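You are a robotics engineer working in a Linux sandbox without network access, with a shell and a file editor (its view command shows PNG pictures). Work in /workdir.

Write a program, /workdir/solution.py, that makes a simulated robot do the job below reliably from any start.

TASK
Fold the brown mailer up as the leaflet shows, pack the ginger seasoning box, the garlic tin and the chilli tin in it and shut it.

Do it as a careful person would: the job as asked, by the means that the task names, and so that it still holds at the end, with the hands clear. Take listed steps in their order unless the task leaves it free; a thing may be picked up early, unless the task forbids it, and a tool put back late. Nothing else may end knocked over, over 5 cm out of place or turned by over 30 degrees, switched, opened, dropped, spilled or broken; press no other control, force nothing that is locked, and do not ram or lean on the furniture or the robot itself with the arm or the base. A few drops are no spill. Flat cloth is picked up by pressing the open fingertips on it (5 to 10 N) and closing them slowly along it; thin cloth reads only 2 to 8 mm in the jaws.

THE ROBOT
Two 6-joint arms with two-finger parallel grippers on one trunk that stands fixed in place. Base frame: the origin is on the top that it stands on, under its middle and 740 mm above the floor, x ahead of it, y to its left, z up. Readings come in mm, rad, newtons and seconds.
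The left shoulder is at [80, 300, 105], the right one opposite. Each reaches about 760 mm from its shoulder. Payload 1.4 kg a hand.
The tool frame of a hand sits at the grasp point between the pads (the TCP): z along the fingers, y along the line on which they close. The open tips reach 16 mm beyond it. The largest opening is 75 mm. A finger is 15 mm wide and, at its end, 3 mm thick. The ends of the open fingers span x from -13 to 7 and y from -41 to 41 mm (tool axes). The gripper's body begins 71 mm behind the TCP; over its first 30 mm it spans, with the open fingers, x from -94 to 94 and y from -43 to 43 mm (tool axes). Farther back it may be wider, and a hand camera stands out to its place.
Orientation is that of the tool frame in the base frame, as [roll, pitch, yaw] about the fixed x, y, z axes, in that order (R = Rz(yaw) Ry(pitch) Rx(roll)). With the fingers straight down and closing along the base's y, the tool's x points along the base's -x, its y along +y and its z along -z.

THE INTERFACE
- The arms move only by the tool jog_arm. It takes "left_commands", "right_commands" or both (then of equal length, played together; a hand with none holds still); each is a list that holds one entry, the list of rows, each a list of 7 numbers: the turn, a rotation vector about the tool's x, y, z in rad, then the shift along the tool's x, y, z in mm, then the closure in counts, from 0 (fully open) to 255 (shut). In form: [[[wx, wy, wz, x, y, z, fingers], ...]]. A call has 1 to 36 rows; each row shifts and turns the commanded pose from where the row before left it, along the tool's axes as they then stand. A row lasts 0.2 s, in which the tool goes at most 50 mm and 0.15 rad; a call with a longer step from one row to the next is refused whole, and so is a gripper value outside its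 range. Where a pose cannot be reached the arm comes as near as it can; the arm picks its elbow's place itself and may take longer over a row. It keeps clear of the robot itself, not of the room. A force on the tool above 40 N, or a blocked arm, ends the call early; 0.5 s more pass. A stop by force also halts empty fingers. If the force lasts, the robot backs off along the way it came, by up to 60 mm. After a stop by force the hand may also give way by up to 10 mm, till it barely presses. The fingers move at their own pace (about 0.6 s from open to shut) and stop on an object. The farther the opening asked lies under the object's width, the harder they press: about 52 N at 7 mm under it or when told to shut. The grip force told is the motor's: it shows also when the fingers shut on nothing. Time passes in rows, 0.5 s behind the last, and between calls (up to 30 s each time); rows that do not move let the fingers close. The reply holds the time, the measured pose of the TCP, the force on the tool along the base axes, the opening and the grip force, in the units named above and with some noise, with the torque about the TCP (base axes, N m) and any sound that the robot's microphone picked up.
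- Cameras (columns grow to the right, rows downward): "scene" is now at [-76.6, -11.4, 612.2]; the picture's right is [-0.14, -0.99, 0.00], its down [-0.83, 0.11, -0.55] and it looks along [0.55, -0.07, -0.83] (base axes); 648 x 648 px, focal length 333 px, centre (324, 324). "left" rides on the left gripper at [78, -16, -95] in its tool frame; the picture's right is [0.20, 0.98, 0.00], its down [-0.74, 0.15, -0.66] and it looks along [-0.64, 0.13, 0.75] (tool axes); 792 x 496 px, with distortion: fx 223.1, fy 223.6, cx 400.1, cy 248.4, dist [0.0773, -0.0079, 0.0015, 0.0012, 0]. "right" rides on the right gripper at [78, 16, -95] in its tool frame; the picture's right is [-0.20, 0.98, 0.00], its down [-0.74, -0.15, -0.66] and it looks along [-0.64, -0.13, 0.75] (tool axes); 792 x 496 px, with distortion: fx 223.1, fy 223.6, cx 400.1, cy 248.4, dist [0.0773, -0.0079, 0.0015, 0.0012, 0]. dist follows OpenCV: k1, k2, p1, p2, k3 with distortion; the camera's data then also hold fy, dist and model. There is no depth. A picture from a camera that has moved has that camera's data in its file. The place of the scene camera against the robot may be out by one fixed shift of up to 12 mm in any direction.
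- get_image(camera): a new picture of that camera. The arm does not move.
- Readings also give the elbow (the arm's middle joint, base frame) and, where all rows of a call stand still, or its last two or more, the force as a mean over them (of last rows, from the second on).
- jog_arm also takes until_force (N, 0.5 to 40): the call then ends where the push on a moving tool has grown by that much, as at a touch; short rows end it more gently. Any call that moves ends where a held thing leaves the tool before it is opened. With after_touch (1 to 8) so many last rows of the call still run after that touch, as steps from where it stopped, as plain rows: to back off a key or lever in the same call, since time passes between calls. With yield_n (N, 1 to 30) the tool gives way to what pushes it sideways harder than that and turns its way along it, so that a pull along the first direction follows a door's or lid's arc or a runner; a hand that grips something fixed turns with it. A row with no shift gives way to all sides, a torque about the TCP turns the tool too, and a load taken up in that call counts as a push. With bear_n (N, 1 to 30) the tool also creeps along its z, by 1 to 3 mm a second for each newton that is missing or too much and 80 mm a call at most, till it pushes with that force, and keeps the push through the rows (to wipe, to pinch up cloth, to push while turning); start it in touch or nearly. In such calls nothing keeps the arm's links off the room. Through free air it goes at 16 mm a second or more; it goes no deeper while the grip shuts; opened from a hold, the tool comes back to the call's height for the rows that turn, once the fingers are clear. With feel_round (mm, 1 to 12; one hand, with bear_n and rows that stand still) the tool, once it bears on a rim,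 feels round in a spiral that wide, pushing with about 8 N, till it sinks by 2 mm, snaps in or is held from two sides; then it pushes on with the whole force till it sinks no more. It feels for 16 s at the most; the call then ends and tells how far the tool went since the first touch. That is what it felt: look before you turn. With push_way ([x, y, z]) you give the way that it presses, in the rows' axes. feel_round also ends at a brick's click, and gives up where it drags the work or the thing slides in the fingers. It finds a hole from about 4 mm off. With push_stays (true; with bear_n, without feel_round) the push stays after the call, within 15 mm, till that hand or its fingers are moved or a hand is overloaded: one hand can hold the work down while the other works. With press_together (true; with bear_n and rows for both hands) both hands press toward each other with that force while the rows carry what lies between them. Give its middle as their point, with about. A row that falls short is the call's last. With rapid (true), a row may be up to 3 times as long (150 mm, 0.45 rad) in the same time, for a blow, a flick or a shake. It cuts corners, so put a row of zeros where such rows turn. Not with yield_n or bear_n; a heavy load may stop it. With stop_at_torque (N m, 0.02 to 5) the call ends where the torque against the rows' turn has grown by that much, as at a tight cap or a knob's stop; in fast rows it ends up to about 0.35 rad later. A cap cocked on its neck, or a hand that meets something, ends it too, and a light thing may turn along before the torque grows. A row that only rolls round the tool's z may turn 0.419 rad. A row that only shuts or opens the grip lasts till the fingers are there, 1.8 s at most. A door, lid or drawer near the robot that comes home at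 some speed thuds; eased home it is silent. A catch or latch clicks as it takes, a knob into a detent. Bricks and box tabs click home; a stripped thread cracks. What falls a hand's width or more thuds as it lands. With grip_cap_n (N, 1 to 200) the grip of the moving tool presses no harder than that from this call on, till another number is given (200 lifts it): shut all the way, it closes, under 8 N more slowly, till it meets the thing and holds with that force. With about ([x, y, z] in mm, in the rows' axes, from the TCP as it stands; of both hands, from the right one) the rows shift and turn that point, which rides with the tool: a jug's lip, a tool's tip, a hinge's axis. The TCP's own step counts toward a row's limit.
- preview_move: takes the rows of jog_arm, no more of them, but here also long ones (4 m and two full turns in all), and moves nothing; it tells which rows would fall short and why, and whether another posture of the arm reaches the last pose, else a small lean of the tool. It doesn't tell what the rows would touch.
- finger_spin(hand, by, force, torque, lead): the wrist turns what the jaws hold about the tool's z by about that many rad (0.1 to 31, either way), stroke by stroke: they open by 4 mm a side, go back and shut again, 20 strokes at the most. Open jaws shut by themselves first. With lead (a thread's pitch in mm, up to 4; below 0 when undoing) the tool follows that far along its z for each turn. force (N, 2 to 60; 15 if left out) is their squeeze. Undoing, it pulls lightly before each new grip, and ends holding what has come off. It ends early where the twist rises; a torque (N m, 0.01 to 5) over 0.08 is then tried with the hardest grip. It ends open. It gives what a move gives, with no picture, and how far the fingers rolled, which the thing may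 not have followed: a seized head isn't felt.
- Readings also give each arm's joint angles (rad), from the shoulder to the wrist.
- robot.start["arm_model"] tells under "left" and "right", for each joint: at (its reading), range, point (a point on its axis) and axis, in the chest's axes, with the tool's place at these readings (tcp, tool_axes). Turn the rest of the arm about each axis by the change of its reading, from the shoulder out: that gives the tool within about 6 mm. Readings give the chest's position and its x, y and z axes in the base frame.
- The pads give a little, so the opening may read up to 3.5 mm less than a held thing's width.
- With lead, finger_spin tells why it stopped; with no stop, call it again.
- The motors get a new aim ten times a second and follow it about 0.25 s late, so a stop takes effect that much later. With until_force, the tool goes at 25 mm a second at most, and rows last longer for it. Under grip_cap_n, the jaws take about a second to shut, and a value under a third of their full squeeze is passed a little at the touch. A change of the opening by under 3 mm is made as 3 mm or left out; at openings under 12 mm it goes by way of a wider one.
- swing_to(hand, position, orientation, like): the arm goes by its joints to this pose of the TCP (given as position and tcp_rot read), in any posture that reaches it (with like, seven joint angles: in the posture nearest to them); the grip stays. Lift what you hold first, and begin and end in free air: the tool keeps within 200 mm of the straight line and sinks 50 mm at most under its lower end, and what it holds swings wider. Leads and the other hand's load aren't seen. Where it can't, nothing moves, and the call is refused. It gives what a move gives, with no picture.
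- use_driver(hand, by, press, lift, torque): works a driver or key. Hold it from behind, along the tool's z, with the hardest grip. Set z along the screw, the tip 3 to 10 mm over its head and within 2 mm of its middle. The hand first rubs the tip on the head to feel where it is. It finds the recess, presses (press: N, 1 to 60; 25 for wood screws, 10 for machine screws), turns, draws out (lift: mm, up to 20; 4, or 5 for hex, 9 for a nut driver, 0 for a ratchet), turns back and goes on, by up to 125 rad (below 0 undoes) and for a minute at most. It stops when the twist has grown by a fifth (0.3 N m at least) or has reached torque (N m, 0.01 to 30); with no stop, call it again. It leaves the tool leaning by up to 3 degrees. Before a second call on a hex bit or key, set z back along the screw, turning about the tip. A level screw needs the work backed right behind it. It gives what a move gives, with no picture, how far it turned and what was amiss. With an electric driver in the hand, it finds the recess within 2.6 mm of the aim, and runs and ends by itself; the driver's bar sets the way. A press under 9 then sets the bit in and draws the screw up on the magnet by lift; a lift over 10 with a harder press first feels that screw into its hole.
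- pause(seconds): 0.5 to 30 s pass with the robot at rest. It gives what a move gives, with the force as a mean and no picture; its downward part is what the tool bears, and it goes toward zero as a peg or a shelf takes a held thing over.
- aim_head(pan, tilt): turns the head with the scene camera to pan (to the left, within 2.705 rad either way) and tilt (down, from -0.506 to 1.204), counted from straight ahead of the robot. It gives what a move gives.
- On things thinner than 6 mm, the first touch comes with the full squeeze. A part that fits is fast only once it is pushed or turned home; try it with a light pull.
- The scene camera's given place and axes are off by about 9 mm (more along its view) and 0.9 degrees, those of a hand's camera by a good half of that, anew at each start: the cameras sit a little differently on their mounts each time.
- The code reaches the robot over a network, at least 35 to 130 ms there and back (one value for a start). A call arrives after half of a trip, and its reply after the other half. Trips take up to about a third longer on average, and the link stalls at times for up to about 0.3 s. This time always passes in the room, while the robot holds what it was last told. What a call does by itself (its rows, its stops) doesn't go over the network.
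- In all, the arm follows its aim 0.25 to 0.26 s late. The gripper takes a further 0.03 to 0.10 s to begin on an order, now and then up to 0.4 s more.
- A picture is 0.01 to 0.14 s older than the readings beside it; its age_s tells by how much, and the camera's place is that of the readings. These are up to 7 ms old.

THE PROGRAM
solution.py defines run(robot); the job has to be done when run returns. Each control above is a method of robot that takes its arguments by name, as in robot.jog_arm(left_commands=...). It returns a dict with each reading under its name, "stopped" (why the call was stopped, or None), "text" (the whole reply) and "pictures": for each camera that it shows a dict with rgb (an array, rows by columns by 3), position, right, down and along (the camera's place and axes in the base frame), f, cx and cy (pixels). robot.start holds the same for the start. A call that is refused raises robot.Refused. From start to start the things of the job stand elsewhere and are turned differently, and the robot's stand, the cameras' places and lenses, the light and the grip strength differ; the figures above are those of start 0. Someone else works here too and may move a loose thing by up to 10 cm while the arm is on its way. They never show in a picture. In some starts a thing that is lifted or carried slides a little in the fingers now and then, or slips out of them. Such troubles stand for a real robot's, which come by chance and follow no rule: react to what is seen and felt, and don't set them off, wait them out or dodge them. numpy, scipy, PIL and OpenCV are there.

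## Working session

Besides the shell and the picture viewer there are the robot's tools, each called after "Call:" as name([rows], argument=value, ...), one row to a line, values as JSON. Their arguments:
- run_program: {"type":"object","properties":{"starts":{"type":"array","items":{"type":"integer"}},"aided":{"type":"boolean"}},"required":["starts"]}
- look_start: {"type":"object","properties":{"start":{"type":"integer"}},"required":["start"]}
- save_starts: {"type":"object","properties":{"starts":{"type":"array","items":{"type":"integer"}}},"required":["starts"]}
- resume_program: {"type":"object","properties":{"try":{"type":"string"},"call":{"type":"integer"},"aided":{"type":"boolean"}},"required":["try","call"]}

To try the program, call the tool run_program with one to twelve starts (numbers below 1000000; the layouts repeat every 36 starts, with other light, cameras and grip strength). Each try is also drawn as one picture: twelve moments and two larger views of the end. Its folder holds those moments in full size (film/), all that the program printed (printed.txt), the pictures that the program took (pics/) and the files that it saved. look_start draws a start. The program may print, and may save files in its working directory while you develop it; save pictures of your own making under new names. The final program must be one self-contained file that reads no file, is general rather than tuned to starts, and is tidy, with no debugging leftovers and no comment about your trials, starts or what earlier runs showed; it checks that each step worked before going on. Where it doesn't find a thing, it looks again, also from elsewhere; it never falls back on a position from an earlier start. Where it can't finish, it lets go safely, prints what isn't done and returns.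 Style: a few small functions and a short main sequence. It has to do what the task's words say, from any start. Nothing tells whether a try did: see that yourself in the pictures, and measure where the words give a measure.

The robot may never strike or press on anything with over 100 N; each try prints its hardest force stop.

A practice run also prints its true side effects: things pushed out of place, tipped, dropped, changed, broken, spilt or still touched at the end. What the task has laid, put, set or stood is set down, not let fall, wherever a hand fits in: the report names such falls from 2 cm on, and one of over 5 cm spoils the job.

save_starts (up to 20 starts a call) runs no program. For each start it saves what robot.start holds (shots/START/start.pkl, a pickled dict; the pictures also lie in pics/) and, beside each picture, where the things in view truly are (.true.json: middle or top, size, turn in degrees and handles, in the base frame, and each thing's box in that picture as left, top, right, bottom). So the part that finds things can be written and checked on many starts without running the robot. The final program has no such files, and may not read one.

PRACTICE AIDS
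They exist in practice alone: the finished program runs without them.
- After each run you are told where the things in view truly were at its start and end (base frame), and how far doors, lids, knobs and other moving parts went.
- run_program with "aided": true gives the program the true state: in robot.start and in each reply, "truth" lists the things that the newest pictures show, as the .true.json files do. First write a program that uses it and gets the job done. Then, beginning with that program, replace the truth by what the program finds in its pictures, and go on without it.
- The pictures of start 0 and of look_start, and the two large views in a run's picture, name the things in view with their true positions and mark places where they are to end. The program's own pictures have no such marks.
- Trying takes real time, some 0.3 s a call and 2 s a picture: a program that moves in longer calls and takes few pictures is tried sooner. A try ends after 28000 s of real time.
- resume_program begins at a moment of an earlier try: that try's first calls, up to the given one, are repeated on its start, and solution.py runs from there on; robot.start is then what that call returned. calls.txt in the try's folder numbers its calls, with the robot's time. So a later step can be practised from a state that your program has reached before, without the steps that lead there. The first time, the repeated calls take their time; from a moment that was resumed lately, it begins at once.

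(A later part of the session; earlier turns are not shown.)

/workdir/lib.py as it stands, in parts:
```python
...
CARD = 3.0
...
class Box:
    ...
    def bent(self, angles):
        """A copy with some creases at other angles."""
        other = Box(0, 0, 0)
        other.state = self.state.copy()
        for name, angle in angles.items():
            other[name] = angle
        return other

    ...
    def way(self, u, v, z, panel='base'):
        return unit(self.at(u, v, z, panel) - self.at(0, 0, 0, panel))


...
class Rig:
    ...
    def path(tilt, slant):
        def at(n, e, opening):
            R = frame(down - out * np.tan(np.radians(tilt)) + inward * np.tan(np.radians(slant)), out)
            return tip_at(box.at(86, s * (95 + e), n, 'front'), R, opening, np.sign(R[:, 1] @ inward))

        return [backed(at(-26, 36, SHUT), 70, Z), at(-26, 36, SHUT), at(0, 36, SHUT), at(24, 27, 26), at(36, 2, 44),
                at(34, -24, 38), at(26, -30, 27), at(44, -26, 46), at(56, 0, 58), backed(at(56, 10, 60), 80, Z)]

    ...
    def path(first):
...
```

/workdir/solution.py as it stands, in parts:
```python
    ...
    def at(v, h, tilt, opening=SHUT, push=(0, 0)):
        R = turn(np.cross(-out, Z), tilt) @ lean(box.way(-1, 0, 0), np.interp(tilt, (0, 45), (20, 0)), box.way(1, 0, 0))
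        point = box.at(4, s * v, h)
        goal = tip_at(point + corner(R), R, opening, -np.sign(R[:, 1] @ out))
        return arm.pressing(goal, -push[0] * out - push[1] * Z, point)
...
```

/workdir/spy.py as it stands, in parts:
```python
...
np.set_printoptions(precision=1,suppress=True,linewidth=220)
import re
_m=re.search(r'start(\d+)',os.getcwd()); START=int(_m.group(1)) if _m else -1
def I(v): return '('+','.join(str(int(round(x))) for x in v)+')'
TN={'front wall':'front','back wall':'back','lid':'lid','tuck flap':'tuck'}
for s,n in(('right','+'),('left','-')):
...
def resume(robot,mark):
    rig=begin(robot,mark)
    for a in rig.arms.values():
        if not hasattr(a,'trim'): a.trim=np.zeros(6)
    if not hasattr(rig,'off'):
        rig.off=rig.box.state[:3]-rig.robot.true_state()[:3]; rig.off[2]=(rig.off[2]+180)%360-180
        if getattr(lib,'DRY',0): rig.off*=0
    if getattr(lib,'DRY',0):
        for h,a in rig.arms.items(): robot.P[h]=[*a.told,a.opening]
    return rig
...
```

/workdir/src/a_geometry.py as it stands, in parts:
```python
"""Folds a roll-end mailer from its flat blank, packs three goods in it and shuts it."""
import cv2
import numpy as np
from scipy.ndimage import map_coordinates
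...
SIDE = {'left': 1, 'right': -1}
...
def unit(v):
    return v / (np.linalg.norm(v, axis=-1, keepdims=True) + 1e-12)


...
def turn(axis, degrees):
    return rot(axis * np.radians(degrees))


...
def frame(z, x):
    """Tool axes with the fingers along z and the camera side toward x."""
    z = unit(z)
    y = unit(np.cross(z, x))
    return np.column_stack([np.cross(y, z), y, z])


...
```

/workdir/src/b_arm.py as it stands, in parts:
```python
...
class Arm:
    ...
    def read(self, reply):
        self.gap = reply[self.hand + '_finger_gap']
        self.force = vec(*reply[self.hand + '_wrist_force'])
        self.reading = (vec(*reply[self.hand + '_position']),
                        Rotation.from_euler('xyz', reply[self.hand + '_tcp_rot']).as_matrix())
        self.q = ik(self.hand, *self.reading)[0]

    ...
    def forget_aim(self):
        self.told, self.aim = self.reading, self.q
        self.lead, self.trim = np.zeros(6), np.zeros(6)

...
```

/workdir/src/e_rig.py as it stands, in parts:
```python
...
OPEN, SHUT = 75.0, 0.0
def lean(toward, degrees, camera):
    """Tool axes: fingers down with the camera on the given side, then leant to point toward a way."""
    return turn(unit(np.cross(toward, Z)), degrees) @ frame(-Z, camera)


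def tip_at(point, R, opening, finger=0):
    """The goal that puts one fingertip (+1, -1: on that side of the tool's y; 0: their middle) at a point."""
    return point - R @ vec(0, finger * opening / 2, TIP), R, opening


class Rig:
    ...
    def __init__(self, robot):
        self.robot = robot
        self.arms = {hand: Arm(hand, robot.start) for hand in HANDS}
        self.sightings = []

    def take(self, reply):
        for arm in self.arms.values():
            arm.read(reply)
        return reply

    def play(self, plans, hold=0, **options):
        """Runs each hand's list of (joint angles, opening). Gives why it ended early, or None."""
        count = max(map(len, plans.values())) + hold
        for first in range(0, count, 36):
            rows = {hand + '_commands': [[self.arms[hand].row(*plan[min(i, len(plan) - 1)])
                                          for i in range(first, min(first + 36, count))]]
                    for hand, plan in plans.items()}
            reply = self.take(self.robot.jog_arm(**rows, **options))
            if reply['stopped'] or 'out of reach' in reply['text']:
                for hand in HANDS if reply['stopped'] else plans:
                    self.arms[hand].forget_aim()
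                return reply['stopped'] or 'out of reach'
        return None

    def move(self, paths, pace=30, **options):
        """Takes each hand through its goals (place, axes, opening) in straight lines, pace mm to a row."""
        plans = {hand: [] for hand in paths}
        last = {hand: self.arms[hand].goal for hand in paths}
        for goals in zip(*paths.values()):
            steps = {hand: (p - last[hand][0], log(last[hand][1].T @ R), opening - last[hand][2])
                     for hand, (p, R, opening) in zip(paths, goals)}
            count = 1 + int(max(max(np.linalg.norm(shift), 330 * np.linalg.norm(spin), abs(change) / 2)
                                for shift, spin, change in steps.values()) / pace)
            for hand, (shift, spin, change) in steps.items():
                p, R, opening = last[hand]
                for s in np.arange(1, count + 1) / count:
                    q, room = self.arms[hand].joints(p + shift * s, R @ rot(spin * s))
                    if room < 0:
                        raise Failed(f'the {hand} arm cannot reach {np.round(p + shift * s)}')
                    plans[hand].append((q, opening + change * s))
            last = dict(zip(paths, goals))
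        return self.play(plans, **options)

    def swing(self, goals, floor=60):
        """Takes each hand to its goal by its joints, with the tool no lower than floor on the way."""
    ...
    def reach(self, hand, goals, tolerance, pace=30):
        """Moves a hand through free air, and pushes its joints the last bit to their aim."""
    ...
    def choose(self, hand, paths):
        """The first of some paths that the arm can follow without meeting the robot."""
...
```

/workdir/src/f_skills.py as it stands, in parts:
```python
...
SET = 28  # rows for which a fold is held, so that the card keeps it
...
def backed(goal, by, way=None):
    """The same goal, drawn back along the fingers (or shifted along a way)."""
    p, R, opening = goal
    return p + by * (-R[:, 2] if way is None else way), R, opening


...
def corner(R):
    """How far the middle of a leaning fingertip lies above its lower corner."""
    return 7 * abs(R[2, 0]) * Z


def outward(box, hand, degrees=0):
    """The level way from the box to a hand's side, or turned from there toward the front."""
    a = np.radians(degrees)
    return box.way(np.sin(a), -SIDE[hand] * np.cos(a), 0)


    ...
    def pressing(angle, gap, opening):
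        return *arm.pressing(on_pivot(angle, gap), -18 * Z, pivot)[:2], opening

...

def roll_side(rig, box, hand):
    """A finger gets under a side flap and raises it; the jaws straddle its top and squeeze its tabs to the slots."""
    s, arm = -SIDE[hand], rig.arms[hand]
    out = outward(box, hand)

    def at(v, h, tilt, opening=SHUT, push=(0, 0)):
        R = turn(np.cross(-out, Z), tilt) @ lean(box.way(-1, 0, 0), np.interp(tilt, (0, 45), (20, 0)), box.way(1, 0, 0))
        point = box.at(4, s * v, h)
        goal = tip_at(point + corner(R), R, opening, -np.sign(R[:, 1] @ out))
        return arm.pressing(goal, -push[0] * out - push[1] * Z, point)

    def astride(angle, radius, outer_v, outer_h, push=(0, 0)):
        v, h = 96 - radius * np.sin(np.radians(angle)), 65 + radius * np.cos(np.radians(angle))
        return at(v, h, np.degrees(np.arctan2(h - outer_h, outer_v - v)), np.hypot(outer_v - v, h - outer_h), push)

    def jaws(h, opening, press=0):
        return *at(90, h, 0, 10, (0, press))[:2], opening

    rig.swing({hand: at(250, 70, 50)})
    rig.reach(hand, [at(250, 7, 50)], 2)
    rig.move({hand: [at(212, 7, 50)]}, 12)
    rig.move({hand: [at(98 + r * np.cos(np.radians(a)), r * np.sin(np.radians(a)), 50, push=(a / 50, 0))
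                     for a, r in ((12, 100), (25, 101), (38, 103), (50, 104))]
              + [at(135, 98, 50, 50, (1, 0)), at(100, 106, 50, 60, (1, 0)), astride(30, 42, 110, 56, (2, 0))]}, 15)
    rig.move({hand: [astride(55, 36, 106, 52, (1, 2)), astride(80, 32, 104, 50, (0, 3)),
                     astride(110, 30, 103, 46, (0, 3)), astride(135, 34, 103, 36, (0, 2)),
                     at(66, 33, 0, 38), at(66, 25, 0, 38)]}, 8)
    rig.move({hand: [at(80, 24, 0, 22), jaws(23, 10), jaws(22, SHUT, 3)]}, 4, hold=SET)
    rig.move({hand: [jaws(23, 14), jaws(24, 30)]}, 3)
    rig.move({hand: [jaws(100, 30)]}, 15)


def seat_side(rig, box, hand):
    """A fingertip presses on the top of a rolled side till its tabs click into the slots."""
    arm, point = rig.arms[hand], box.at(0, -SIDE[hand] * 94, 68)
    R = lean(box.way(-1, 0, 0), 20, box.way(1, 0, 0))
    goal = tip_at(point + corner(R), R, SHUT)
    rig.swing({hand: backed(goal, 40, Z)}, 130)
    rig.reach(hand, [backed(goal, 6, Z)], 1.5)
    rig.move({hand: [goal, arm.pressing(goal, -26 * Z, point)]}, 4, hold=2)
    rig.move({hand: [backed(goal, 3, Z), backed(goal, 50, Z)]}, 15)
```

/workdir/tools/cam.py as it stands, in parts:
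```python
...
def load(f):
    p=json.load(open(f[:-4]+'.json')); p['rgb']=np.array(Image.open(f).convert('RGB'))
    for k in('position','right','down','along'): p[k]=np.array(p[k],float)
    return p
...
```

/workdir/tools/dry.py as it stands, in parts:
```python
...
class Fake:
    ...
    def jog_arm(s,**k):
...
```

Call:
resume_program(try="042_start20", call=224, aided=true)

```text
start 20: the program ran to its end; ended at 559 s after 31 calls; force stops 0; side effects: kit box front is still touched; picture: runs/043_start20/film.png
truly, at the start (base frame, mm): brown mailer middle [246.0, 115.0, 2.0], turned 105.0 degrees; ginger seasoning box middle [297.0, 403.0, 17.0], turned 33.0 degrees; brown mailer inside top [243.0, 114.0, 3.0], turned 105.0 degrees; garlic tin middle [248.0, 478.0, 17.0], turned 33.0 degrees; chilli tin middle [199.0, 553.0, 17.0], turned 33.0 degrees; brown mailer right front ear middle [300.0, 253.0, 2.0], turned to -0.0 degrees (shut 90.0, open 0.0); brown mailer front wall middle [331.0, 137.0, 2.0], turned to 0.0 degrees (shut 90.0, open 0.0); brown mailer right outer wall middle [213.0, 241.0, 2.0], turned to -0.0 degrees (shut 90.0, open 0.0); brown mailer right wall top middle [204.0, 274.0, 2.0], turned to 0.0 degrees (shut 90.0, open 0.0); brown mailer right inner wall middle [196.0, 307.0, 2.0], turned to 0.0 degrees (shut 90.0, open 0.0); white prep board middle [248.0, 478.0, 4.0], turned 33.0 degrees; brown mailer left inner wall middle [297.0, -78.0, 2.0], turned to 0.0 degrees (shut 90.0, open 0.0); brown mailer left wall top middle [288.0, -44.0, 2.0], turned to 0.0 degrees (shut 90.0, open 0.0); brown mailer left front ear middle [361.0, 21.0, 2.0], turned to -0.0 degrees (shut 90.0, open 0.0); brown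 mailer right back ear middle [132.0, 209.0, 2.0], turned to 0.0 degrees (shut 90.0, open 0.0); brown mailer left outer wall middle [280.0, -11.0, 2.0], turned to -0.0 degrees (shut 90.0, open 0.0)
truly, at the end (base frame, mm): brown mailer middle [302.0, 6.0, 2.0], turned -85.0 degrees; ginger seasoning box middle [300.0, 404.0, 17.0], turned 34.0 degrees; brown mailer inside top [306.0, 6.0, 3.0], turned -85.0 degrees; garlic tin middle [250.0, 479.0, 17.0], turned 34.0 degrees; chilli tin middle [200.0, 554.0, 17.0], turned 34.0 degrees; brown mailer right front ear middle [279.0, -92.0, 32.0], turned to 88.6 degrees (shut 90.0, open 0.0); brown mailer front wall middle [245.0, 0.0, 33.0], turned to 89.4 degrees (shut 90.0, open 0.0); brown mailer right back ear middle [344.0, -89.0, 33.0], turned to 82.7 degrees (shut 90.0, open 0.0); brown mailer right outer wall middle [314.0, -124.0, 2.0], turned to 0.2 degrees (shut 90.0, open 0.0); brown mailer right wall top middle [317.0, -158.0, 2.0], turned to -0.3 degrees (shut 90.0, open 0.0); brown mailer back wall middle [359.0, 11.0, 33.0], turned to 88.1 degrees (shut 90.0, open 0.0); brown mailer right lid wing middle [382.0, -98.0, 119.0], turned to -0.3 degrees (shut 90.0, open 0.0); brown mailer right inner wall middle [320.0, -192.0, 7.0], turned to 10.3 degrees (shut 90.0, open 0.0); brown mailer lid middle [371.0, 12.0, 119.0], turned to -9.5 degrees (shut 90.0, open 0.0); brown mailer left front ear middle [261.0, 97.0, 32.0], turned to 89.5 degrees (shut 90.0, open 0.0); brown mailer left inner wall middle [293.0, 97.0, 34.0], turned to 89.6 degrees (shut 90.0, open 0.0)
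truly, parts that move: brown mailer right front ear turns from 90 (shut) to 0 (open) degrees: -0 at the start, -0 to 152.2 on the way, 88.6 at the end; brown mailer front wall turns from 90 (shut) to 0 (open) degrees: 0 at the start, 0 to 89.7 on the way, 89.4 at the end; brown mailer right outer wall turns from 90 (shut) to 0 (open) degrees: -0 at the start, -0 to 0.3 on the way, 0.2 at the end; brown mailer right wall top turns from 90 (shut) to 0 (open) degrees: 0 at the start, -0.4 to 0 on the way, -0.3 at the end; brown mailer right inner wall turns from 90 (shut) to 0 (open) degrees: 0 at the start, 0 to 10.3 on the way, 10.3 at the end; brown mailer left inner wall turns from 90 (shut) to 0 (open) degrees: 0 at the start, 0 to 104.1 on the way, 89.6 at the end; brown mailer left wall top turns from 90 (shut) to 0 (open) degrees: 0 at the start, -0.4 to 98.3 on the way, 89.7 at the end; brown mailer left front ear turns from 90 (shut) to 0 (open) degrees: -0 at the start, -0 to 154.4 on the way, 89.5 at the end
```

```bash
cd /workdir; cat > tools/lg.sh <<'E'
#!/bin/bash
# lg.sh RUN [from line] [drop regex]
cut -c1-260 /workdir/runs/$(printf %03d $((10#$1)))_start${4:-*}/log.txt | sed -E "s/ (${3:-wi})[+-]?[=?][-0-9]*//g" | awk "NR>=${2:-1}" | cut -c1-190
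E
chmod +x tools/lg.sh; tools/lg.sh 43 1 'wi|fe|be|in\+'
```

```text
#225 roll L(267,253,69) e(-2,0,-1) F(0,0,1) g0  | T(300,7,2)186 fr=89 ba=91 li=-6 in-=11
#226 roll L(267,253,6) e(-2,0,-1) F(1,0,2) g0  | T(300,7,2)186 fr=89 ba=91 li=-6 in-=11
#227 roll L(268,253,6) e(0,0,-1) F(-1,0,0) g0  | T(300,7,2)186 fr=89 ba=91 li=-6 in-=11
#228 roll L(271,217,6) e(-2,1,-1) F(1,3,0) g0  | T(300,7,2)186 fr=89 ba=91 li?-6 ou-=2 to-=4 in-=17
#229 roll L(282,118,77) e(-2,-2,1) F(1,2,1) g50  | T(300,4,2)185 fr=90 ba?91 li?-6 ou-=82 to-=6 in-=21
#230 roll L(290,103,75) e(3,1,-1) F(0,8,3) g44  | T(301,4,2)184 fr=90 ba?91 li?-6 ou-=90 to-=5 in-=19
#231 roll L(293,92,70) e(5,-3,3) F(-1,3,3) g44  | T(302,2,2)184 fr=90 ba?91 li?-6 ou-=90 to-=20 in-=32
#232 roll L(293,87,64) e(5,-4,3) F(2,2,2) g44  | T(302,2,2)184 fr=90 ba=87 li?-6 ou-=90 to-=46 in-=32
#233 roll L(291,85,54) e(6,-6,2) F(0,0,2) g41  | T(302,3,2)184 fr=90 ba=87 li?-6 ou-=90 to-=76 in-=31
#234 roll L(288,84,44) e(4,-10,2) F(0,0,1) g35  | T(302,3,2)184 fr=90 ba=87 li?-6 ou-=89 to-=98 in-=31
#235 roll L(288,86,37) e(3,-7,1) F(-1,0,2) g30  | T(302,3,2)184 fr=90 ba=87 li?-6 ou-=89 to-=98 in-=48
#236 t=530 MARK astride | T(302,3,2)184 fr=90 ba=87 li?-6 ou-=89 to-=98 in-=48
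#237 roll L(289,85,34) e(2,-4,1) F(1,-2,2) g36  | T(302,3,2)184 fr=90 ba=87 li?-6 ou-=89 to-=98 in-=46
#238 roll L(288,90,29) e(2,-5,3) F(0,-1,7) g21  | T(302,3,2)184 fr=90 ba=87 li?-6 ou-=89 to-=97 in-=64
#239 roll L(288,91,30) e(2,-8,4) F(-1,1,10) g17  | T(302,3,2)184 fr=90 ba=87 li?-6 ou-=90 to-=83 in-=84
#240 roll L(287,94,29) e(1,-5,4) F(0,-1,3) g10 STOP stopped in row 3 (left hand): the held thing left the tool;  | T(302,3,2)184 fr=90 ba=86 li?-6 ou-=90 to-=76 in-=104
#240 t=536 10 | T(302,3,2)184 fr=90 ba=86 li?-6 ou-=90 to-=76 in-=104
#241 roll L(288,97,28) e(1,-2,3) F(1,-2,15) g8  | T(303,4,2)185 fr=90 ba=86 li?-6 ou-=90 to-=76 in-=104
#241 t=537 shut | T(303,4,2)185 fr=90 ba=86 li?-6 ou-=90 to-=76 in-=104
   TEXT ['heard: click, click']
#242 roll L(286,99,24) e(0,-1,-2) F(1,-2,1) g14  | T(303,4,2)185 fr=89 ba=88 li?-6 ou-=90 to-=80 in-=99
#243 roll L(286,100,24) e(0,0,-2) F(1,0,1) g24  | T(303,4,2)185 fr=89 ba=88 li?-6 ou-=90 to-=80 in-=99
#243 t=540 MARK open | T(303,4,2)185 fr=89 ba=88 li?-6 ou-=90 to-=80 in-=99
#244 roll L(332,102,29) e(-2,1,0) F(1,0,0) g21  | T(303,4,2)185 fr=89 ba=88 li?-6 ou-=90 to-=80 in-=99
#245 roll L(334,103,29) e(0,-2,0) F(0,-3,0) g12  | T(303,5,2)185 fr=89 ba=88 li?-6 ou-=90 to-=81 in-=99
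#246 roll L(335,102,23) e(1,-2,0) F(-2,0,1) g12  | T(303,5,2)185 fr=89 ba=88 li?-6 ou-=90 to-=82 in-=98
#247 roll L(335,102,19) e(1,-2,0) F(-1,-2,2) g12  | T(303,5,2)185 fr=89 ba=88 li?-6 ou-=90 to-=82 in-=97
#248 roll L(335,102,17) e(6,-7,7) F(-3,0,15) g12  | T(303,5,2)185 fr=89 ba=88 li?-6 ou-=90 to-=89 in-=90
#249 roll L(334,102,16) e(11,-10,12) F(-4,0,22) g12  | T(303,5,2)185 fr=89 ba=88 li?-6 ou-=90 to-=90 in-=90
#250 roll L(332,104,11) e(15,-13,14) F(-2,0,23) g12  | T(303,5,2)185 fr=89 ba=88 li?-6 ou-=90 to-=90 in-=90
#253 roll L(311,100,106) e(1,-2,1) F(1,2,-1) g30  | T(302,6,2)185 fr=89 ba?88 li=-10 ou-=90 to-=90 in-=90
#254 roll L(264,274,155) e(0,0,1) F(-1,0,-1) g75  | T(302,6,2)185 fr=89 ba=88 li=-10 ou-?90 to-=90 in-=90
#255 t=559 MARK rolled | T(302,6,2)185 fr=89 ba=88 li=-10 ou-?90 to-?90 in-=90
```

```bash
cd /workdir
python3 - <<'E'
import pickle,numpy as np,cv2
L=pickle.load(open('sim/layouts.pkl','rb'))
print(L[0]['T'].keys() if isinstance(L[0]['T'],dict) else L[0]['T'][:1])
ims=[]
for k in range(36):
    T=L[k]['T']; im=np.full((150,330,3),255,np.uint8); P=lambda x,y:(int((760-y)/4.2),int((480-x)/4.2))
    cv2.line(im,P(L[k]['edge'],760),P(L[k]['edge'],-700),(0,0,0))
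    for y,r in((300,55),(-300,55),(0,50)): cv2.circle(im,P(60 if y else 0,y),int(r/4.2),(90,90,90),-1)
    s=''
    for n,t in T.items():
        c=t.get('centre') or t.get('top'); a=np.radians(t.get('yaw',0)); R=np.array([[np.cos(a),-np.sin(a)],[np.sin(a),np.cos(a)]])
        if 'board' in n or 'ginger' in n:
            w,h=t['size'][:2]; pts=[P(*(np.array(c[:2])+R@np.array([i*w/2,j*h/2]))) for i,j in((1,1),(1,-1),(-1,-1),(-1,1))]
            cv2.polylines(im,[np.array(pts)],True,(0,150,0) if 'ginger' in n else (0,0,200))
        elif 'tin' in n: cv2.circle(im,P(*c[:2]),6,(200,0,0) if 'chilli' in n else (200,170,0))
        elif n=='brown mailer':
            import sys; sys.path.insert(0,'.'); import lib
            b=lib.Box(c[0],c[1],t['yaw']-90)
            for pn,p in lib.PANELS.items(): cv2.polylines(im,[np.array([P(*b.at(u,v,0)[:2]) for u,v in p[3]])],True,(180,120,60))
    cv2.putText(im,str(k),(300,20),0,.5,(0,0,0)); cv2.rectangle(im,(0,0),(329,149),(0,0,0)); ims.append(im)
cv2.imwrite('out/a.png',np.vstack([np.hstack(ims[i:i+5]+[ims[0]*0]*(5-len(ims[i:i+5]))) for i in range(0,36,5)])[...,::-1])
for n in ('ginger seasoning box','garlic tin','white prep board'): print(L[20]['T'].get(n))
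E
```

```text
dict_keys(['brown mailer', 'ginger seasoning box', 'brown mailer inside', 'garlic tin', 'chilli tin', 'brown mailer front wall', 'brown mailer left front ear', 'brown mailer left outer wall', 'brown mailer left wall top', 'brown mailer left inner wall', 'brown mailer right front ear', 'brown mailer back wall', 'brown mailer left back ear', 'brown mailer right outer wall', 'brown mailer right wall top', 'brown mailer right back ear'])
{'name': 'ginger seasoning box', 'centre': [297.0, 403.0, 17.0], 'size': [85.0, 48.0, 17.0], 'yaw': 33.0, 'tilt': 0, 'foot_top_z': [8.0, 25.0], 'box': [545, -15, 669, 109]}
{'name': 'garlic tin', 'centre': [248.0, 478.0, 17.0], 'size': [50.0, 50.0, 17.0], 'yaw': 33.0, 'tilt': 0, 'foot_top_z': [8.0, 25.0]}
{'name': 'white prep board', 'centre': [248.0, 478.0, 4.0], 'size': [130.0, 280.0, 8.0], 'yaw': 33.0, 'tilt': 0, 'foot_top_z': [0.0, 8.0], 'box': [494, -26, 838, 148]}
```

View /workdir/out/a.png

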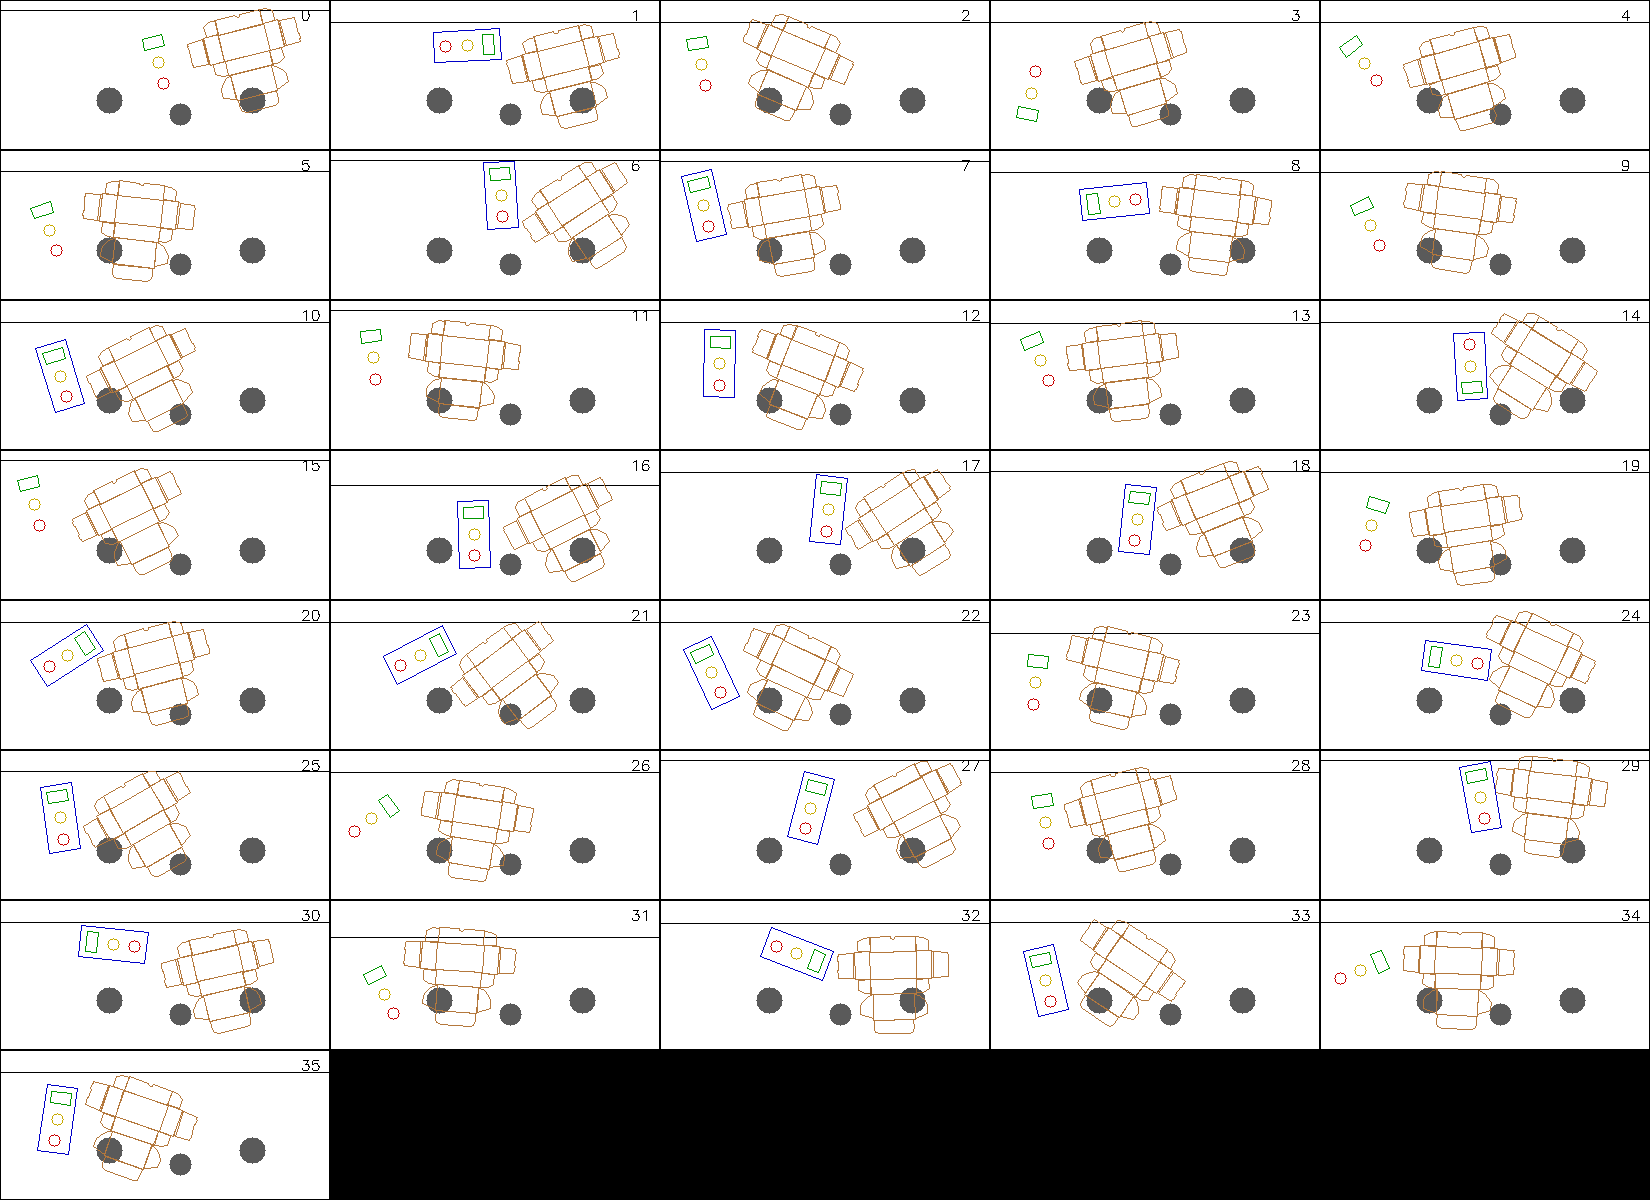

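```bash
cd /workdir && sed -n 150,260p sim/replica.py; cat /tmp/k1.py; cat sim/selfcol.py; python3 - <<'E'
import pickle
f=open('runs/043_start20/raw.pkl','rb')
while True:
    try: n,name,k,r,_=pickle.load(f)
    except EOFError: break
    if n==240: print(r['text'][:700], r['stopped'], len(k['left_commands'][0]))
E
```

```text
        tag,xp,xm=s.film[frame]; e=vec(np.cos(np.radians(az))*np.cos(np.radians(el)),np.sin(np.radians(az))*np.cos(np.radians(el)),np.sin(np.radians(el)))
        r=unit(np.cross(Z,e)); A=np.array([r,np.cross(r,e),e]); c=vec(*s.state()[:2],55) if centre is None else vec(*centre); k=size/span
        im=np.full((size,size,3),255,np.uint8); zb=np.full((size,size),-1e9); ids=np.full((size,size),-1); yy,xx=np.mgrid[:size,:size]
        for i,(n,v,eq,tri,col) in enumerate(s.shapes()):
            if n.endswith(('upper','fore')): continue
            R=A@xm[i].reshape(3,3); w=(v@R.T*1e3+A@(xp[i]*1e3-c))*k+(size/2,size/2,0)
            for t,q in zip(tri,eq):
                nn=R@q[:3]
                if nn[2]<1e-3: continue
                mk=np.zeros((size,size),np.uint8); cv2.fillConvexPoly(mk,np.int32(w[t,:2]*16),1,shift=4); mk=mk>0
                z=(w[t[0],2]-((xx[mk]-w[t[0],0])*nn[0]+(yy[mk]-w[t[0],1])*nn[1])/nn[2]).clip(w[t,2].min(),w[t,2].max()); ok=z>zb[mk]; a,b=yy[mk][ok],xx[mk][ok]
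                zb[a,b]=z[ok]; im[a,b]=np.array(col)*(.55+.45*abs(nn@unit(vec(.3,-.5,.8)))); ids[a,b]=i
        im[1:,1:][(ids[1:,1:]!=ids[:-1,1:])|(ids[1:,1:]!=ids[1:,:-1])]=40
        cv2.putText(im,f'{frame} {tag}',(3,12),0,.4,(200,0,0),1); return im
    def sheet(s,frames,cols=4,views=({},),out='/workdir/out/a.png'):
        from PIL import Image
        ims=[s.draw(fr,**v) for v in views for fr in frames]
        while len(ims)%cols: ims.append(ims[0]*0+255)
        Image.fromarray(np.vstack([np.hstack(ims[i:i+cols]) for i in range(0,len(ims),cols)])).save(out)
def I(v): return '('+','.join(str(int(round(x))) for x in v)+')'
SH={n:(''.join(w[0] for w in n.rstrip('+-').split()) if 'ear' in n else n.rstrip('+-')[:2])+(n[-1] if n[-1] in '+-' else '') for n in NAMES}
def show(st): return I(st[:3])+' '+' '.join(f"{SH[n]}={a:.0f}" for n,a in zip(NAMES[1:],st[3:]) if abs(a)>2.5)
class SRig(Rig):
    loud=False
    def __init__(s,sim):
        Rig.__init__(s,sim)
        for a in s.arms.values(): a.set_error(np.r_[np.zeros(8),2.5,np.zeros(6)])
    def play(s,plans,**k):
        r=Rig.play(s,plans,**k); sim=s.robot
        if s.loud or (r and r!='touch' and s.loud is not None):
            o=f'{len(sim.film)-1} {sim.tag}'
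            for h in plans: a=s.arms[h]; p,R=a.pose(); o+=f" {h[0].upper()}{I(p+R[:,2]*TIP)} e{I(p-a.goal[0])} F{I(a.force)} g{a.gap:.0f}"
            print(o,r or '','|',show(sim.state()),' '.join(f'{k}{v:.0f}' for k,v in sim.bumps.items())); sim.bumps={}
        return r
    def say(s,*a):
        sim=s.robot
        if s.loud is not None: print(len(sim.film)-1,*a,'|',show(sim.state()),' '.join(f'{k}{v:.0f}' for k,v in sim.bumps.items())); sim.bumps={}
def look(rig,box,*a,**k):
    sim=rig.robot
    if not isinstance(sim,Sim): return True
    box.state[:]=sim.state()+sim.noise*sim.rng.normal(0,np.r_[1,1,.4,np.ones(16)*1.5]); return True
lib.look=look
def fresh(seed=0,noise=1.0,pose=(230,0,180),peaks={},**over):
    sim=Sim(seed,noise,**over); sim.put(*pose,peaks); sim.pause(.5); rig=SRig(sim); box=Box(*pose); look(rig,box); return sim,rig,box

class Ideal:
    """no physics: perfect tracking, records joint room and nearness to the mast"""
    def __init__(s):
        s.P={h:[vec(300,300*SIDE[h],300),lean(X,45,-X),75] for h in HANDS}; s.start=dict(START,**s.out()); s.clear(); s.film=[0]; s.tag=''; s.bumps={}
    def clear(s): s.room={h:(9,0) for h in HANDS}; s.mast=999; s.base=999; s.t=0
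    def out(s):
        r=dict(text='',stopped=None)
        for h,(p,R,g) in s.P.items(): r.update({h+'_position':p,h+'_tcp_rot':Rotation.from_matrix(R).as_euler('xyz'),h+'_finger_gap':max(g,20),h+'_wrist_force':np.zeros(3)})
        return r
    def jog_arm(s,**k):
        s.t+=.6+.2*max(len(k.get(h+'_commands',[[]])[0]) for h in HANDS)
        for h in HANDS:
            for row in k.get(h+'_commands',[[]])[0]:
                p,R,g=s.P[h]; p=p+R@row[3:6]; R=R@rot(row[:3]); s.P[h]=[p,R,75*(1-row[6]/255)]
                q,room=ik(h,p,R); s.room[h]=min(s.room[h],(room,int(np.minimum(q-Q_LOW,Q_HIGH-q).argmin())+1))
                pts=[p+R@a for a in(Z*16,WRIST,vec(80,0,-95))]; s.mast=min(s.mast,selfcol.body_gap(h,p,R)); s.base=min(s.base,selfcol.hand_gap(s.P['left'][:2],s.P['right'][:2]))
        return s.out()
    def aim_head(s,**k): return s.out()
    def preview_move(s,**k): return selfcol.preview(s.P,k)
def kin(skill,angles={},poses=((245,-20),(295,0),(345,0),(245,-100),(295,-120),(345,-120))):
    for x,y in poses:
        r=Ideal(); rig=Rig(r)
        for a in rig.arms.values(): a.set_error(np.r_[np.zeros(8),2.5,np.zeros(6)])
        box=Box(x,y,180).bent(angles); stand_by(rig,box,*HANDS); r.clear(); e=''
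        try: skill(rig,box)
        except Failed as x_: e=str(x_)
        print(e and f'[{x},{y}: {e[4:9]}{e[e.find(chr(91)):] if chr(91) in e else chr(63)}]' or ''.join(f'{h[0]}{r.room[h][0]:.2f}j{r.room[h][1]} ' for h in HANDS if r.room[h][0]<9)+f'B{r.mast:.0f} H{r.base:.0f}',end=' | ')
    print(f't{r.t:.0f}')
def contacts(sim,hand='right'):
    """contacts of a hand: panel, flat place on it, place in the tool frame, force"""
    d,m=sim.d,sim.m; b=d.body(hand); R=b.xmat.reshape(3,3); w=np.zeros(6); o={}
    for i,c in enumerate(d.contact):
        n=[m.geom(g).name for g in c.geom]; k=[x.startswith(hand) for x in n]
        if sum(k)!=1: continue
        mujoco.mj_contactForce(m,d,i,w); j=k.index(False); pb=d.body(m.geom(c.geom[j]).bodyid[0])
        if w[0]>.2: o.setdefault((n[j],n[1-j][-4:]),[]).append((w[0],pb.xmat.reshape(3,3).T@(c.pos-pb.xpos)*1e3,R.T@(c.pos-b.xpos)*1e3))
    return ' '.join(f"{k[0]}/{k[1]}:{I(max(v,key=lambda a:a[0])[1][:2])}t{I(max(v,key=lambda a:a[0])[2])}N{sum(a[0] for a in v):.0f}" for k,v in o.items())
import sys; sys.path.insert(0,'/workdir/sim')
from replica import *
A={'front':79,'back':77}
for h in HANDS:
    print(h)
    kin(lambda r,b:grip_front(r,h,b),A)
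    for f in (fold_front_ear,fold_back_ear,raise_back,roll_side):
        def sk(r,b):
            grip_front(r,OTHER[h],b); r.robot.clear(); f(r,b,h)
        print(f.__name__[-9:],end=' '); kin(sk,A)
"""fitted self-collision model (offline stand-in for preview_move)"""
import sys,pickle; sys.path.insert(0,'/workdir')
from lib import *
_x=pickle.load(open('/workdir/cal/selfc.pkl','rb')); _H=_x[:32].reshape(8,4); _y=_x[32:36]
def _balls(h,p,R):
    q=ik(h,p,R)[0]; M=np.diag([1,SIDE[h],1]); J=np.array(fk(h,q)[2])@M; p=p@M; R=M@R@M
    link=unit(J[3]-J[2]); up=np.cross(link,unit(np.cross(Z,J[2]-J[0])))
    return np.r_[p+_H[:,:3]@R.T,[J[2],J[3]+up*_y[1],J[1]*.33+J[2]*.67,J[1]*.67+J[2]*.33,J[1]]],np.r_[_H[:,3],_y[0],_y[2],_y[3],_y[3],_y[3]],J
def _seg(C,a,b):
    d=b-a; t=np.clip((C-a)@d/(d@d),0,1); return np.linalg.norm(C-a-t[:,None]*d,axis=-1)
def body_gap(h,p,R):
    C,r,J=_balls(h,p,R); bx,bh,br,m0,mh,m1,mr,ur,fx,fr=_x[36:]
    return min((_seg(C[:10],vec(bx,300,-50),vec(bx,300,bh))-r[:10]-br).min(),(_seg(C,vec(m0,0,mh),vec(m1,0,400))-r-mr).min(),(_seg(C[:8],J[0],J[1])-r[:8]-ur).min(),(np.linalg.norm(C-vec(fx,0,0),axis=-1)-r-fr).min())
def hand_gap(L,Rr):
    A,r,_=_balls('left',*L); B,_,_=_balls('right',*Rr); B=B*(1,-1,1)
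    return (np.linalg.norm(A[:,None]-B,axis=-1)-r[:,None]-r).min()
def preview(P,k,margin=5):
    P={h:tuple(P[h][:2]) for h in HANDS}
    for h in HANDS:
        for row in k.get(h+'_commands',[[]])[0]:
            p,R=P[h]; P[h]=(p+R@row[3:6],R@rot(row[:3]))
            if body_gap(h,*P[h])<margin or hand_gap(P['left'],P['right'])<margin: return dict(text='short')
    return dict(text='every row')
clock: 535.9
left_position: [280.5, 92.4, 46.8]
left_tcp_rot: [-3.082, 0.36, -2.96]
left_wrist_force: [0.4, -0.8, 2.8]
left_mean force: [-2.03, 2.81, 8.8]
left_wrist_torque: [0.06, 0.07, -0.06]
left_finger_gap: 9.6
left_gripper_force: 5.7
left_joint angles: [0.784, 0.024, 0.0, 2.108, 0.749, 1.829, 0.92]
left_elbow: [78.9, 281.0, 368.9]
right_position: [250.3, -64.7, 52.4]
right_tcp_rot: [-3.136, 0.595, -1.45]
right_wrist_force: [-0.4, -1.6, 3.5]
right_mean force: [0.34, -2.44, 13.23]
right_wrist_torque: [0.06, -0.07, -0.14]
right_finger_gap: 2.5
right_gripper_force: 58.1
right_joint angles: [0.738, -0.073, 0.0, 2.227, 0.611, 1.1, -0.859]
right_elbow: [60.0, -299.9, 367.9]
left joints allow a stopped in row 3 (left hand): the held thing left the tool; the commanded pose is now the measured one 3
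```

```bash
cd /workdir && python3 - <<'E'
p='src/e_rig.py'; s=open(p).read()
i=s.index('    def play('); j=s.index('    def move(')
s=s[:i]+'''    def play(self, plans, hold=0, **options):
        """Runs each hand's list of (joint angles, opening). Gives why it ended early, or None."""
        done, count = 0, max(map(len, plans.values())) + hold
        while done < count:
            batch = range(done, min(done + 36, count))
            slack = {hand: [(arm.aim, arm.opening)] for hand, arm in self.arms.items() if arm.slack}
            rows = {hand + '_commands': [[self.arms[hand].row(*plan[min(i, len(plan) - 1)]) for i in batch]]
                    for hand, plan in {**slack, **plans}.items()}
            reply = self.take(self.robot.jog_arm(**rows, **options))
            stopped, done = reply['stopped'], batch.stop
            for arm in self.arms.values():
                arm.slack = bool(stopped)
                if stopped:
                    arm.told = arm.reading
            if stopped and 'left the tool' in stopped:
                row = re.search(r'row (\\d+)', stopped)
                done = min(batch.start + int(row[1]) if row else done, count - 1)
            elif stopped or 'out of reach' in reply['text']:
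                for hand in plans:
                    self.arms[hand].forget_aim()
                return stopped or 'out of reach'
        return None

'''+s[j:]
s=s.replace('''        for arm in self.arms.values():
            arm.read(reply)
        return reply''','''        for arm in self.arms.values():
            arm.read(reply)
        self.clicks += reply['text'].count('click')
        return reply''').replace("        self.sightings = []\n","        self.sightings = []\n        self.clicks = 0\n")
open(p,'w').write(s)
p='src/b_arm.py'; s=open(p).read()
s=s.replace("self.told, self.aim = self.reading, self.q\n","self.told, self.aim, self.slack = self.reading, self.q, False\n"); open(p,'w').write(s)
p='src/a_geometry.py'; s=open(p).read()
s=s.replace('import cv2\n','import re\n\nimport cv2\n'); open(p,'w').write(s)
p='spy.py'; s=open(p).read()
s=s.replace("        if not hasattr(a,'trim'): a.trim=np.zeros(6)\n","        if not hasattr(a,'trim'): a.trim=np.zeros(6)\n        if not hasattr(a,'slack'): a.slack=False\n    rig.clicks=0\n"); open(p,'w').write(s)
p='src/f_skills.py'; s=open(p).read()
i=s.index('def roll_side')
s=s[:i]+'''def roll_side(rig, box, hand):
    """A finger gets under a side flap and raises it, the jaws roll it over, and the palm presses its tabs home."""
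    s, arm = -SIDE[hand], rig.arms[hand]
    out, back = outward(box, hand), box.way(-1, 0, 0)

    def at(v, h, tilt, opening=SHUT, push=(0, 0)):
        R = turn(np.cross(-out, Z), tilt) @ lean(back, np.interp(tilt, (0, 45), (20, 0)), -back)
        point = box.at(4, s * v, h)
        goal = tip_at(point + corner(R), R, opening, -np.sign(R[:, 1] @ out))
        return arm.pressing(goal, -push[0] * out - push[1] * Z, point)

    def astride(angle, radius, outer_v, outer_h, push):
        v, h = 98 - radius * np.sin(np.radians(angle)), 65 + radius * np.cos(np.radians(angle))
        return at(v, h, np.degrees(np.arctan2(h - outer_h, outer_v - v)), np.hypot(outer_v - v, h - outer_h), push)

    def jaws(u, h, slant, opening, v=95, press=0):
        R = lean(back, slant, -back)
        return arm.pressing(tip_at(box.at(u, s * v, h) + corner(R), R, opening), -press * Z, box.at(20, s * 95, 66))

    rig.swing({hand: at(250, 70, 50)})
    rig.reach(hand, [at(250, 7, 50)], 2)
    rig.move({hand: [at(212, 7, 50)]}, 12)
    rig.move({hand: [at(98 + r * np.cos(np.radians(a)), r * np.sin(np.radians(a)), 50, push=(a / 50, 0))
                     for a, r in ((12, 100), (25, 98), (38, 97), (50, 96))]
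              + [at(135, 88, 50, 44, (1, 0)), at(100, 94, 50, 50, (1, 0))]}, 15)
    rig.move({hand: [astride(25, 29, 112, 56, (2, 0)), astride(50, 30, 107, 52, (3, 2)),
                     astride(75, 32, 105, 50, (2, 3)), astride(100, 34, 104, 48, (1, 4)),
                     astride(125, 36, 104, 42, (0, 4)), astride(140, 40, 104, 36, (0, 3))]}, 8, hold=SET)
    rig.move({hand: [jaws(4, 28, 20, 42, 83), jaws(4, 20, 20, 30, 89), jaws(4, 20, 20, 14), jaws(4, 21, 20, 9)]}, 5, hold=3)
    rig.move({hand: [jaws(4, 22, 20, 18), jaws(-20, 22, 35, 18), jaws(-43, 24, 48, 18)]}, 8)
    rig.move({hand: [jaws(-43, 22, 48, 12), jaws(-43, 13, 48, 12), jaws(-43, 12, 48, 12, press=12)]}, 4, hold=3)
    rig.move({hand: [jaws(-43, 22, 48, 12), jaws(-43, 24, 48, 30), jaws(-20, 100, 40, 30)]}, 15)


# ---------------------------------------------------------------- shutting

def fold_tuck(rig, box, hand):
    """The jaws take the tuck flap by its corner and turn it about its crease."""
    arm, s, out = rig.arms[hand], -SIDE[hand], outward(box, hand)

    def path(slant, back):
        def at(tuck, opening, lid=box['lid']):
            state = box.bent({'lid': lid, 'tuck': tuck})
            down = state.way(1, 0, 0, 'tuck')
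            R = frame(-out + down * np.tan(np.radians(slant)), down)
            return tip_at(state.at(-256, s * 58, CARD / 2, 'tuck'), R, opening)

        start, lid = box['tuck'], box['lid']
        return ([backed(at(start, 50), 70), at(start, 50), at(start, SHUT)]
                + [at(a, SHUT, np.interp(a, (0, 125), (lid, back))) for a in np.linspace(start, 125, 8)[1:]]
                + [at(a, SHUT, np.interp(a, (70, 125), (lid, back))) for a in (100, 75)]
                + [at(72, 40), backed(at(72, 40), 70)])

    goals = rig.choose(hand, [path(slant, back) for slant in (30, 20, 40, 10) for back in (box['lid'], -22)])
    rig.swing({hand: goals[0]}, 150)
    rig.move({hand: goals[:3]}, 20, hold=3)
    rig.move({hand: goals[3:10]}, 22, hold=SET)
    rig.move({hand: goals[10:]}, 22)


def fold_wing(rig, box, hand, squeeze=17):
    """One finger leads a wing round its crease; then the jaws press it toward the lid."""
    s, out = -SIDE[hand], outward(box, hand)
    inward, down = box.way(0, 0, 1, 'lid'), box.way(1, 0, 0, 'lid')

    def path(tilt):
        R = frame(-out + down * np.tan(np.radians(tilt)), down)

        def at(n, e, opening):
            return tip_at(box.at(-160, s * (87.4 + e), n, 'lid'), R, opening, np.sign(R[:, 1] @ inward))

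        return [at(-28, 90, SHUT), at(-28, 36, SHUT), at(0, 36, SHUT), at(30, 28, 32), at(42, 2, 50),
                at(36, -24, 42), at(squeeze, -32, squeeze), at(44, -28, 48), at(64, 0, 68), at(64, 70, 68)]

    goals = rig.choose(hand, map(path, (35, 45, 25)))
    rig.swing({hand: goals[0]}, 130)
    rig.move({hand: goals[1:7]}, 12, hold=SET)
    rig.move({hand: goals[7:]}, 18)


def shut_lid(rig, box, hand):
    """One finger brings the lid down while the other keeps the tuck flap in; then they press the lid home."""
    arm, s, out = rig.arms[hand], -SIDE[hand], outward(box, hand)

    def path(swivel):
        def at(lid, slant, opening, clear=0, press=0):
            state = box.bent({'lid': lid + 90 - box['back']})
            point = state.at(-197, s * 15, -clear, 'lid')
            R = turn(np.cross(out, Z), -slant * s) @ lean(-out, swivel, out)
            goal = tip_at(point + corner(R), R, opening, -np.sign(R[:, 1] @ box.way(1, 0, 0)))
            return arm.pressing(goal, press * state.way(0, 0, 1, 'lid'), point)

        def astride(lid, tuck):
            state = box.bent({'lid': lid + 90 - box['back'], 'tuck': tuck})
            across = state.at(-261, 0, -1, 'tuck') - state.at(-197, 0, 0, 'lid')
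            R = frame(np.cross(unit(across), out) * -s - out * np.tan(np.radians(swivel)), out)
            point = state.at(-197, s * 15, 0, 'lid')
            return tip_at(point + corner(R), R, np.linalg.norm(across), -np.sign(R[:, 1] @ across))

        start = box['lid'] + box['back'] - 90
        return [backed(at(start, 0, OPEN, 14), 70, Z), at(start, 0, OPEN, 14)]
'''
open(p,'w').write(s)
E
```

```text
(no output)
```

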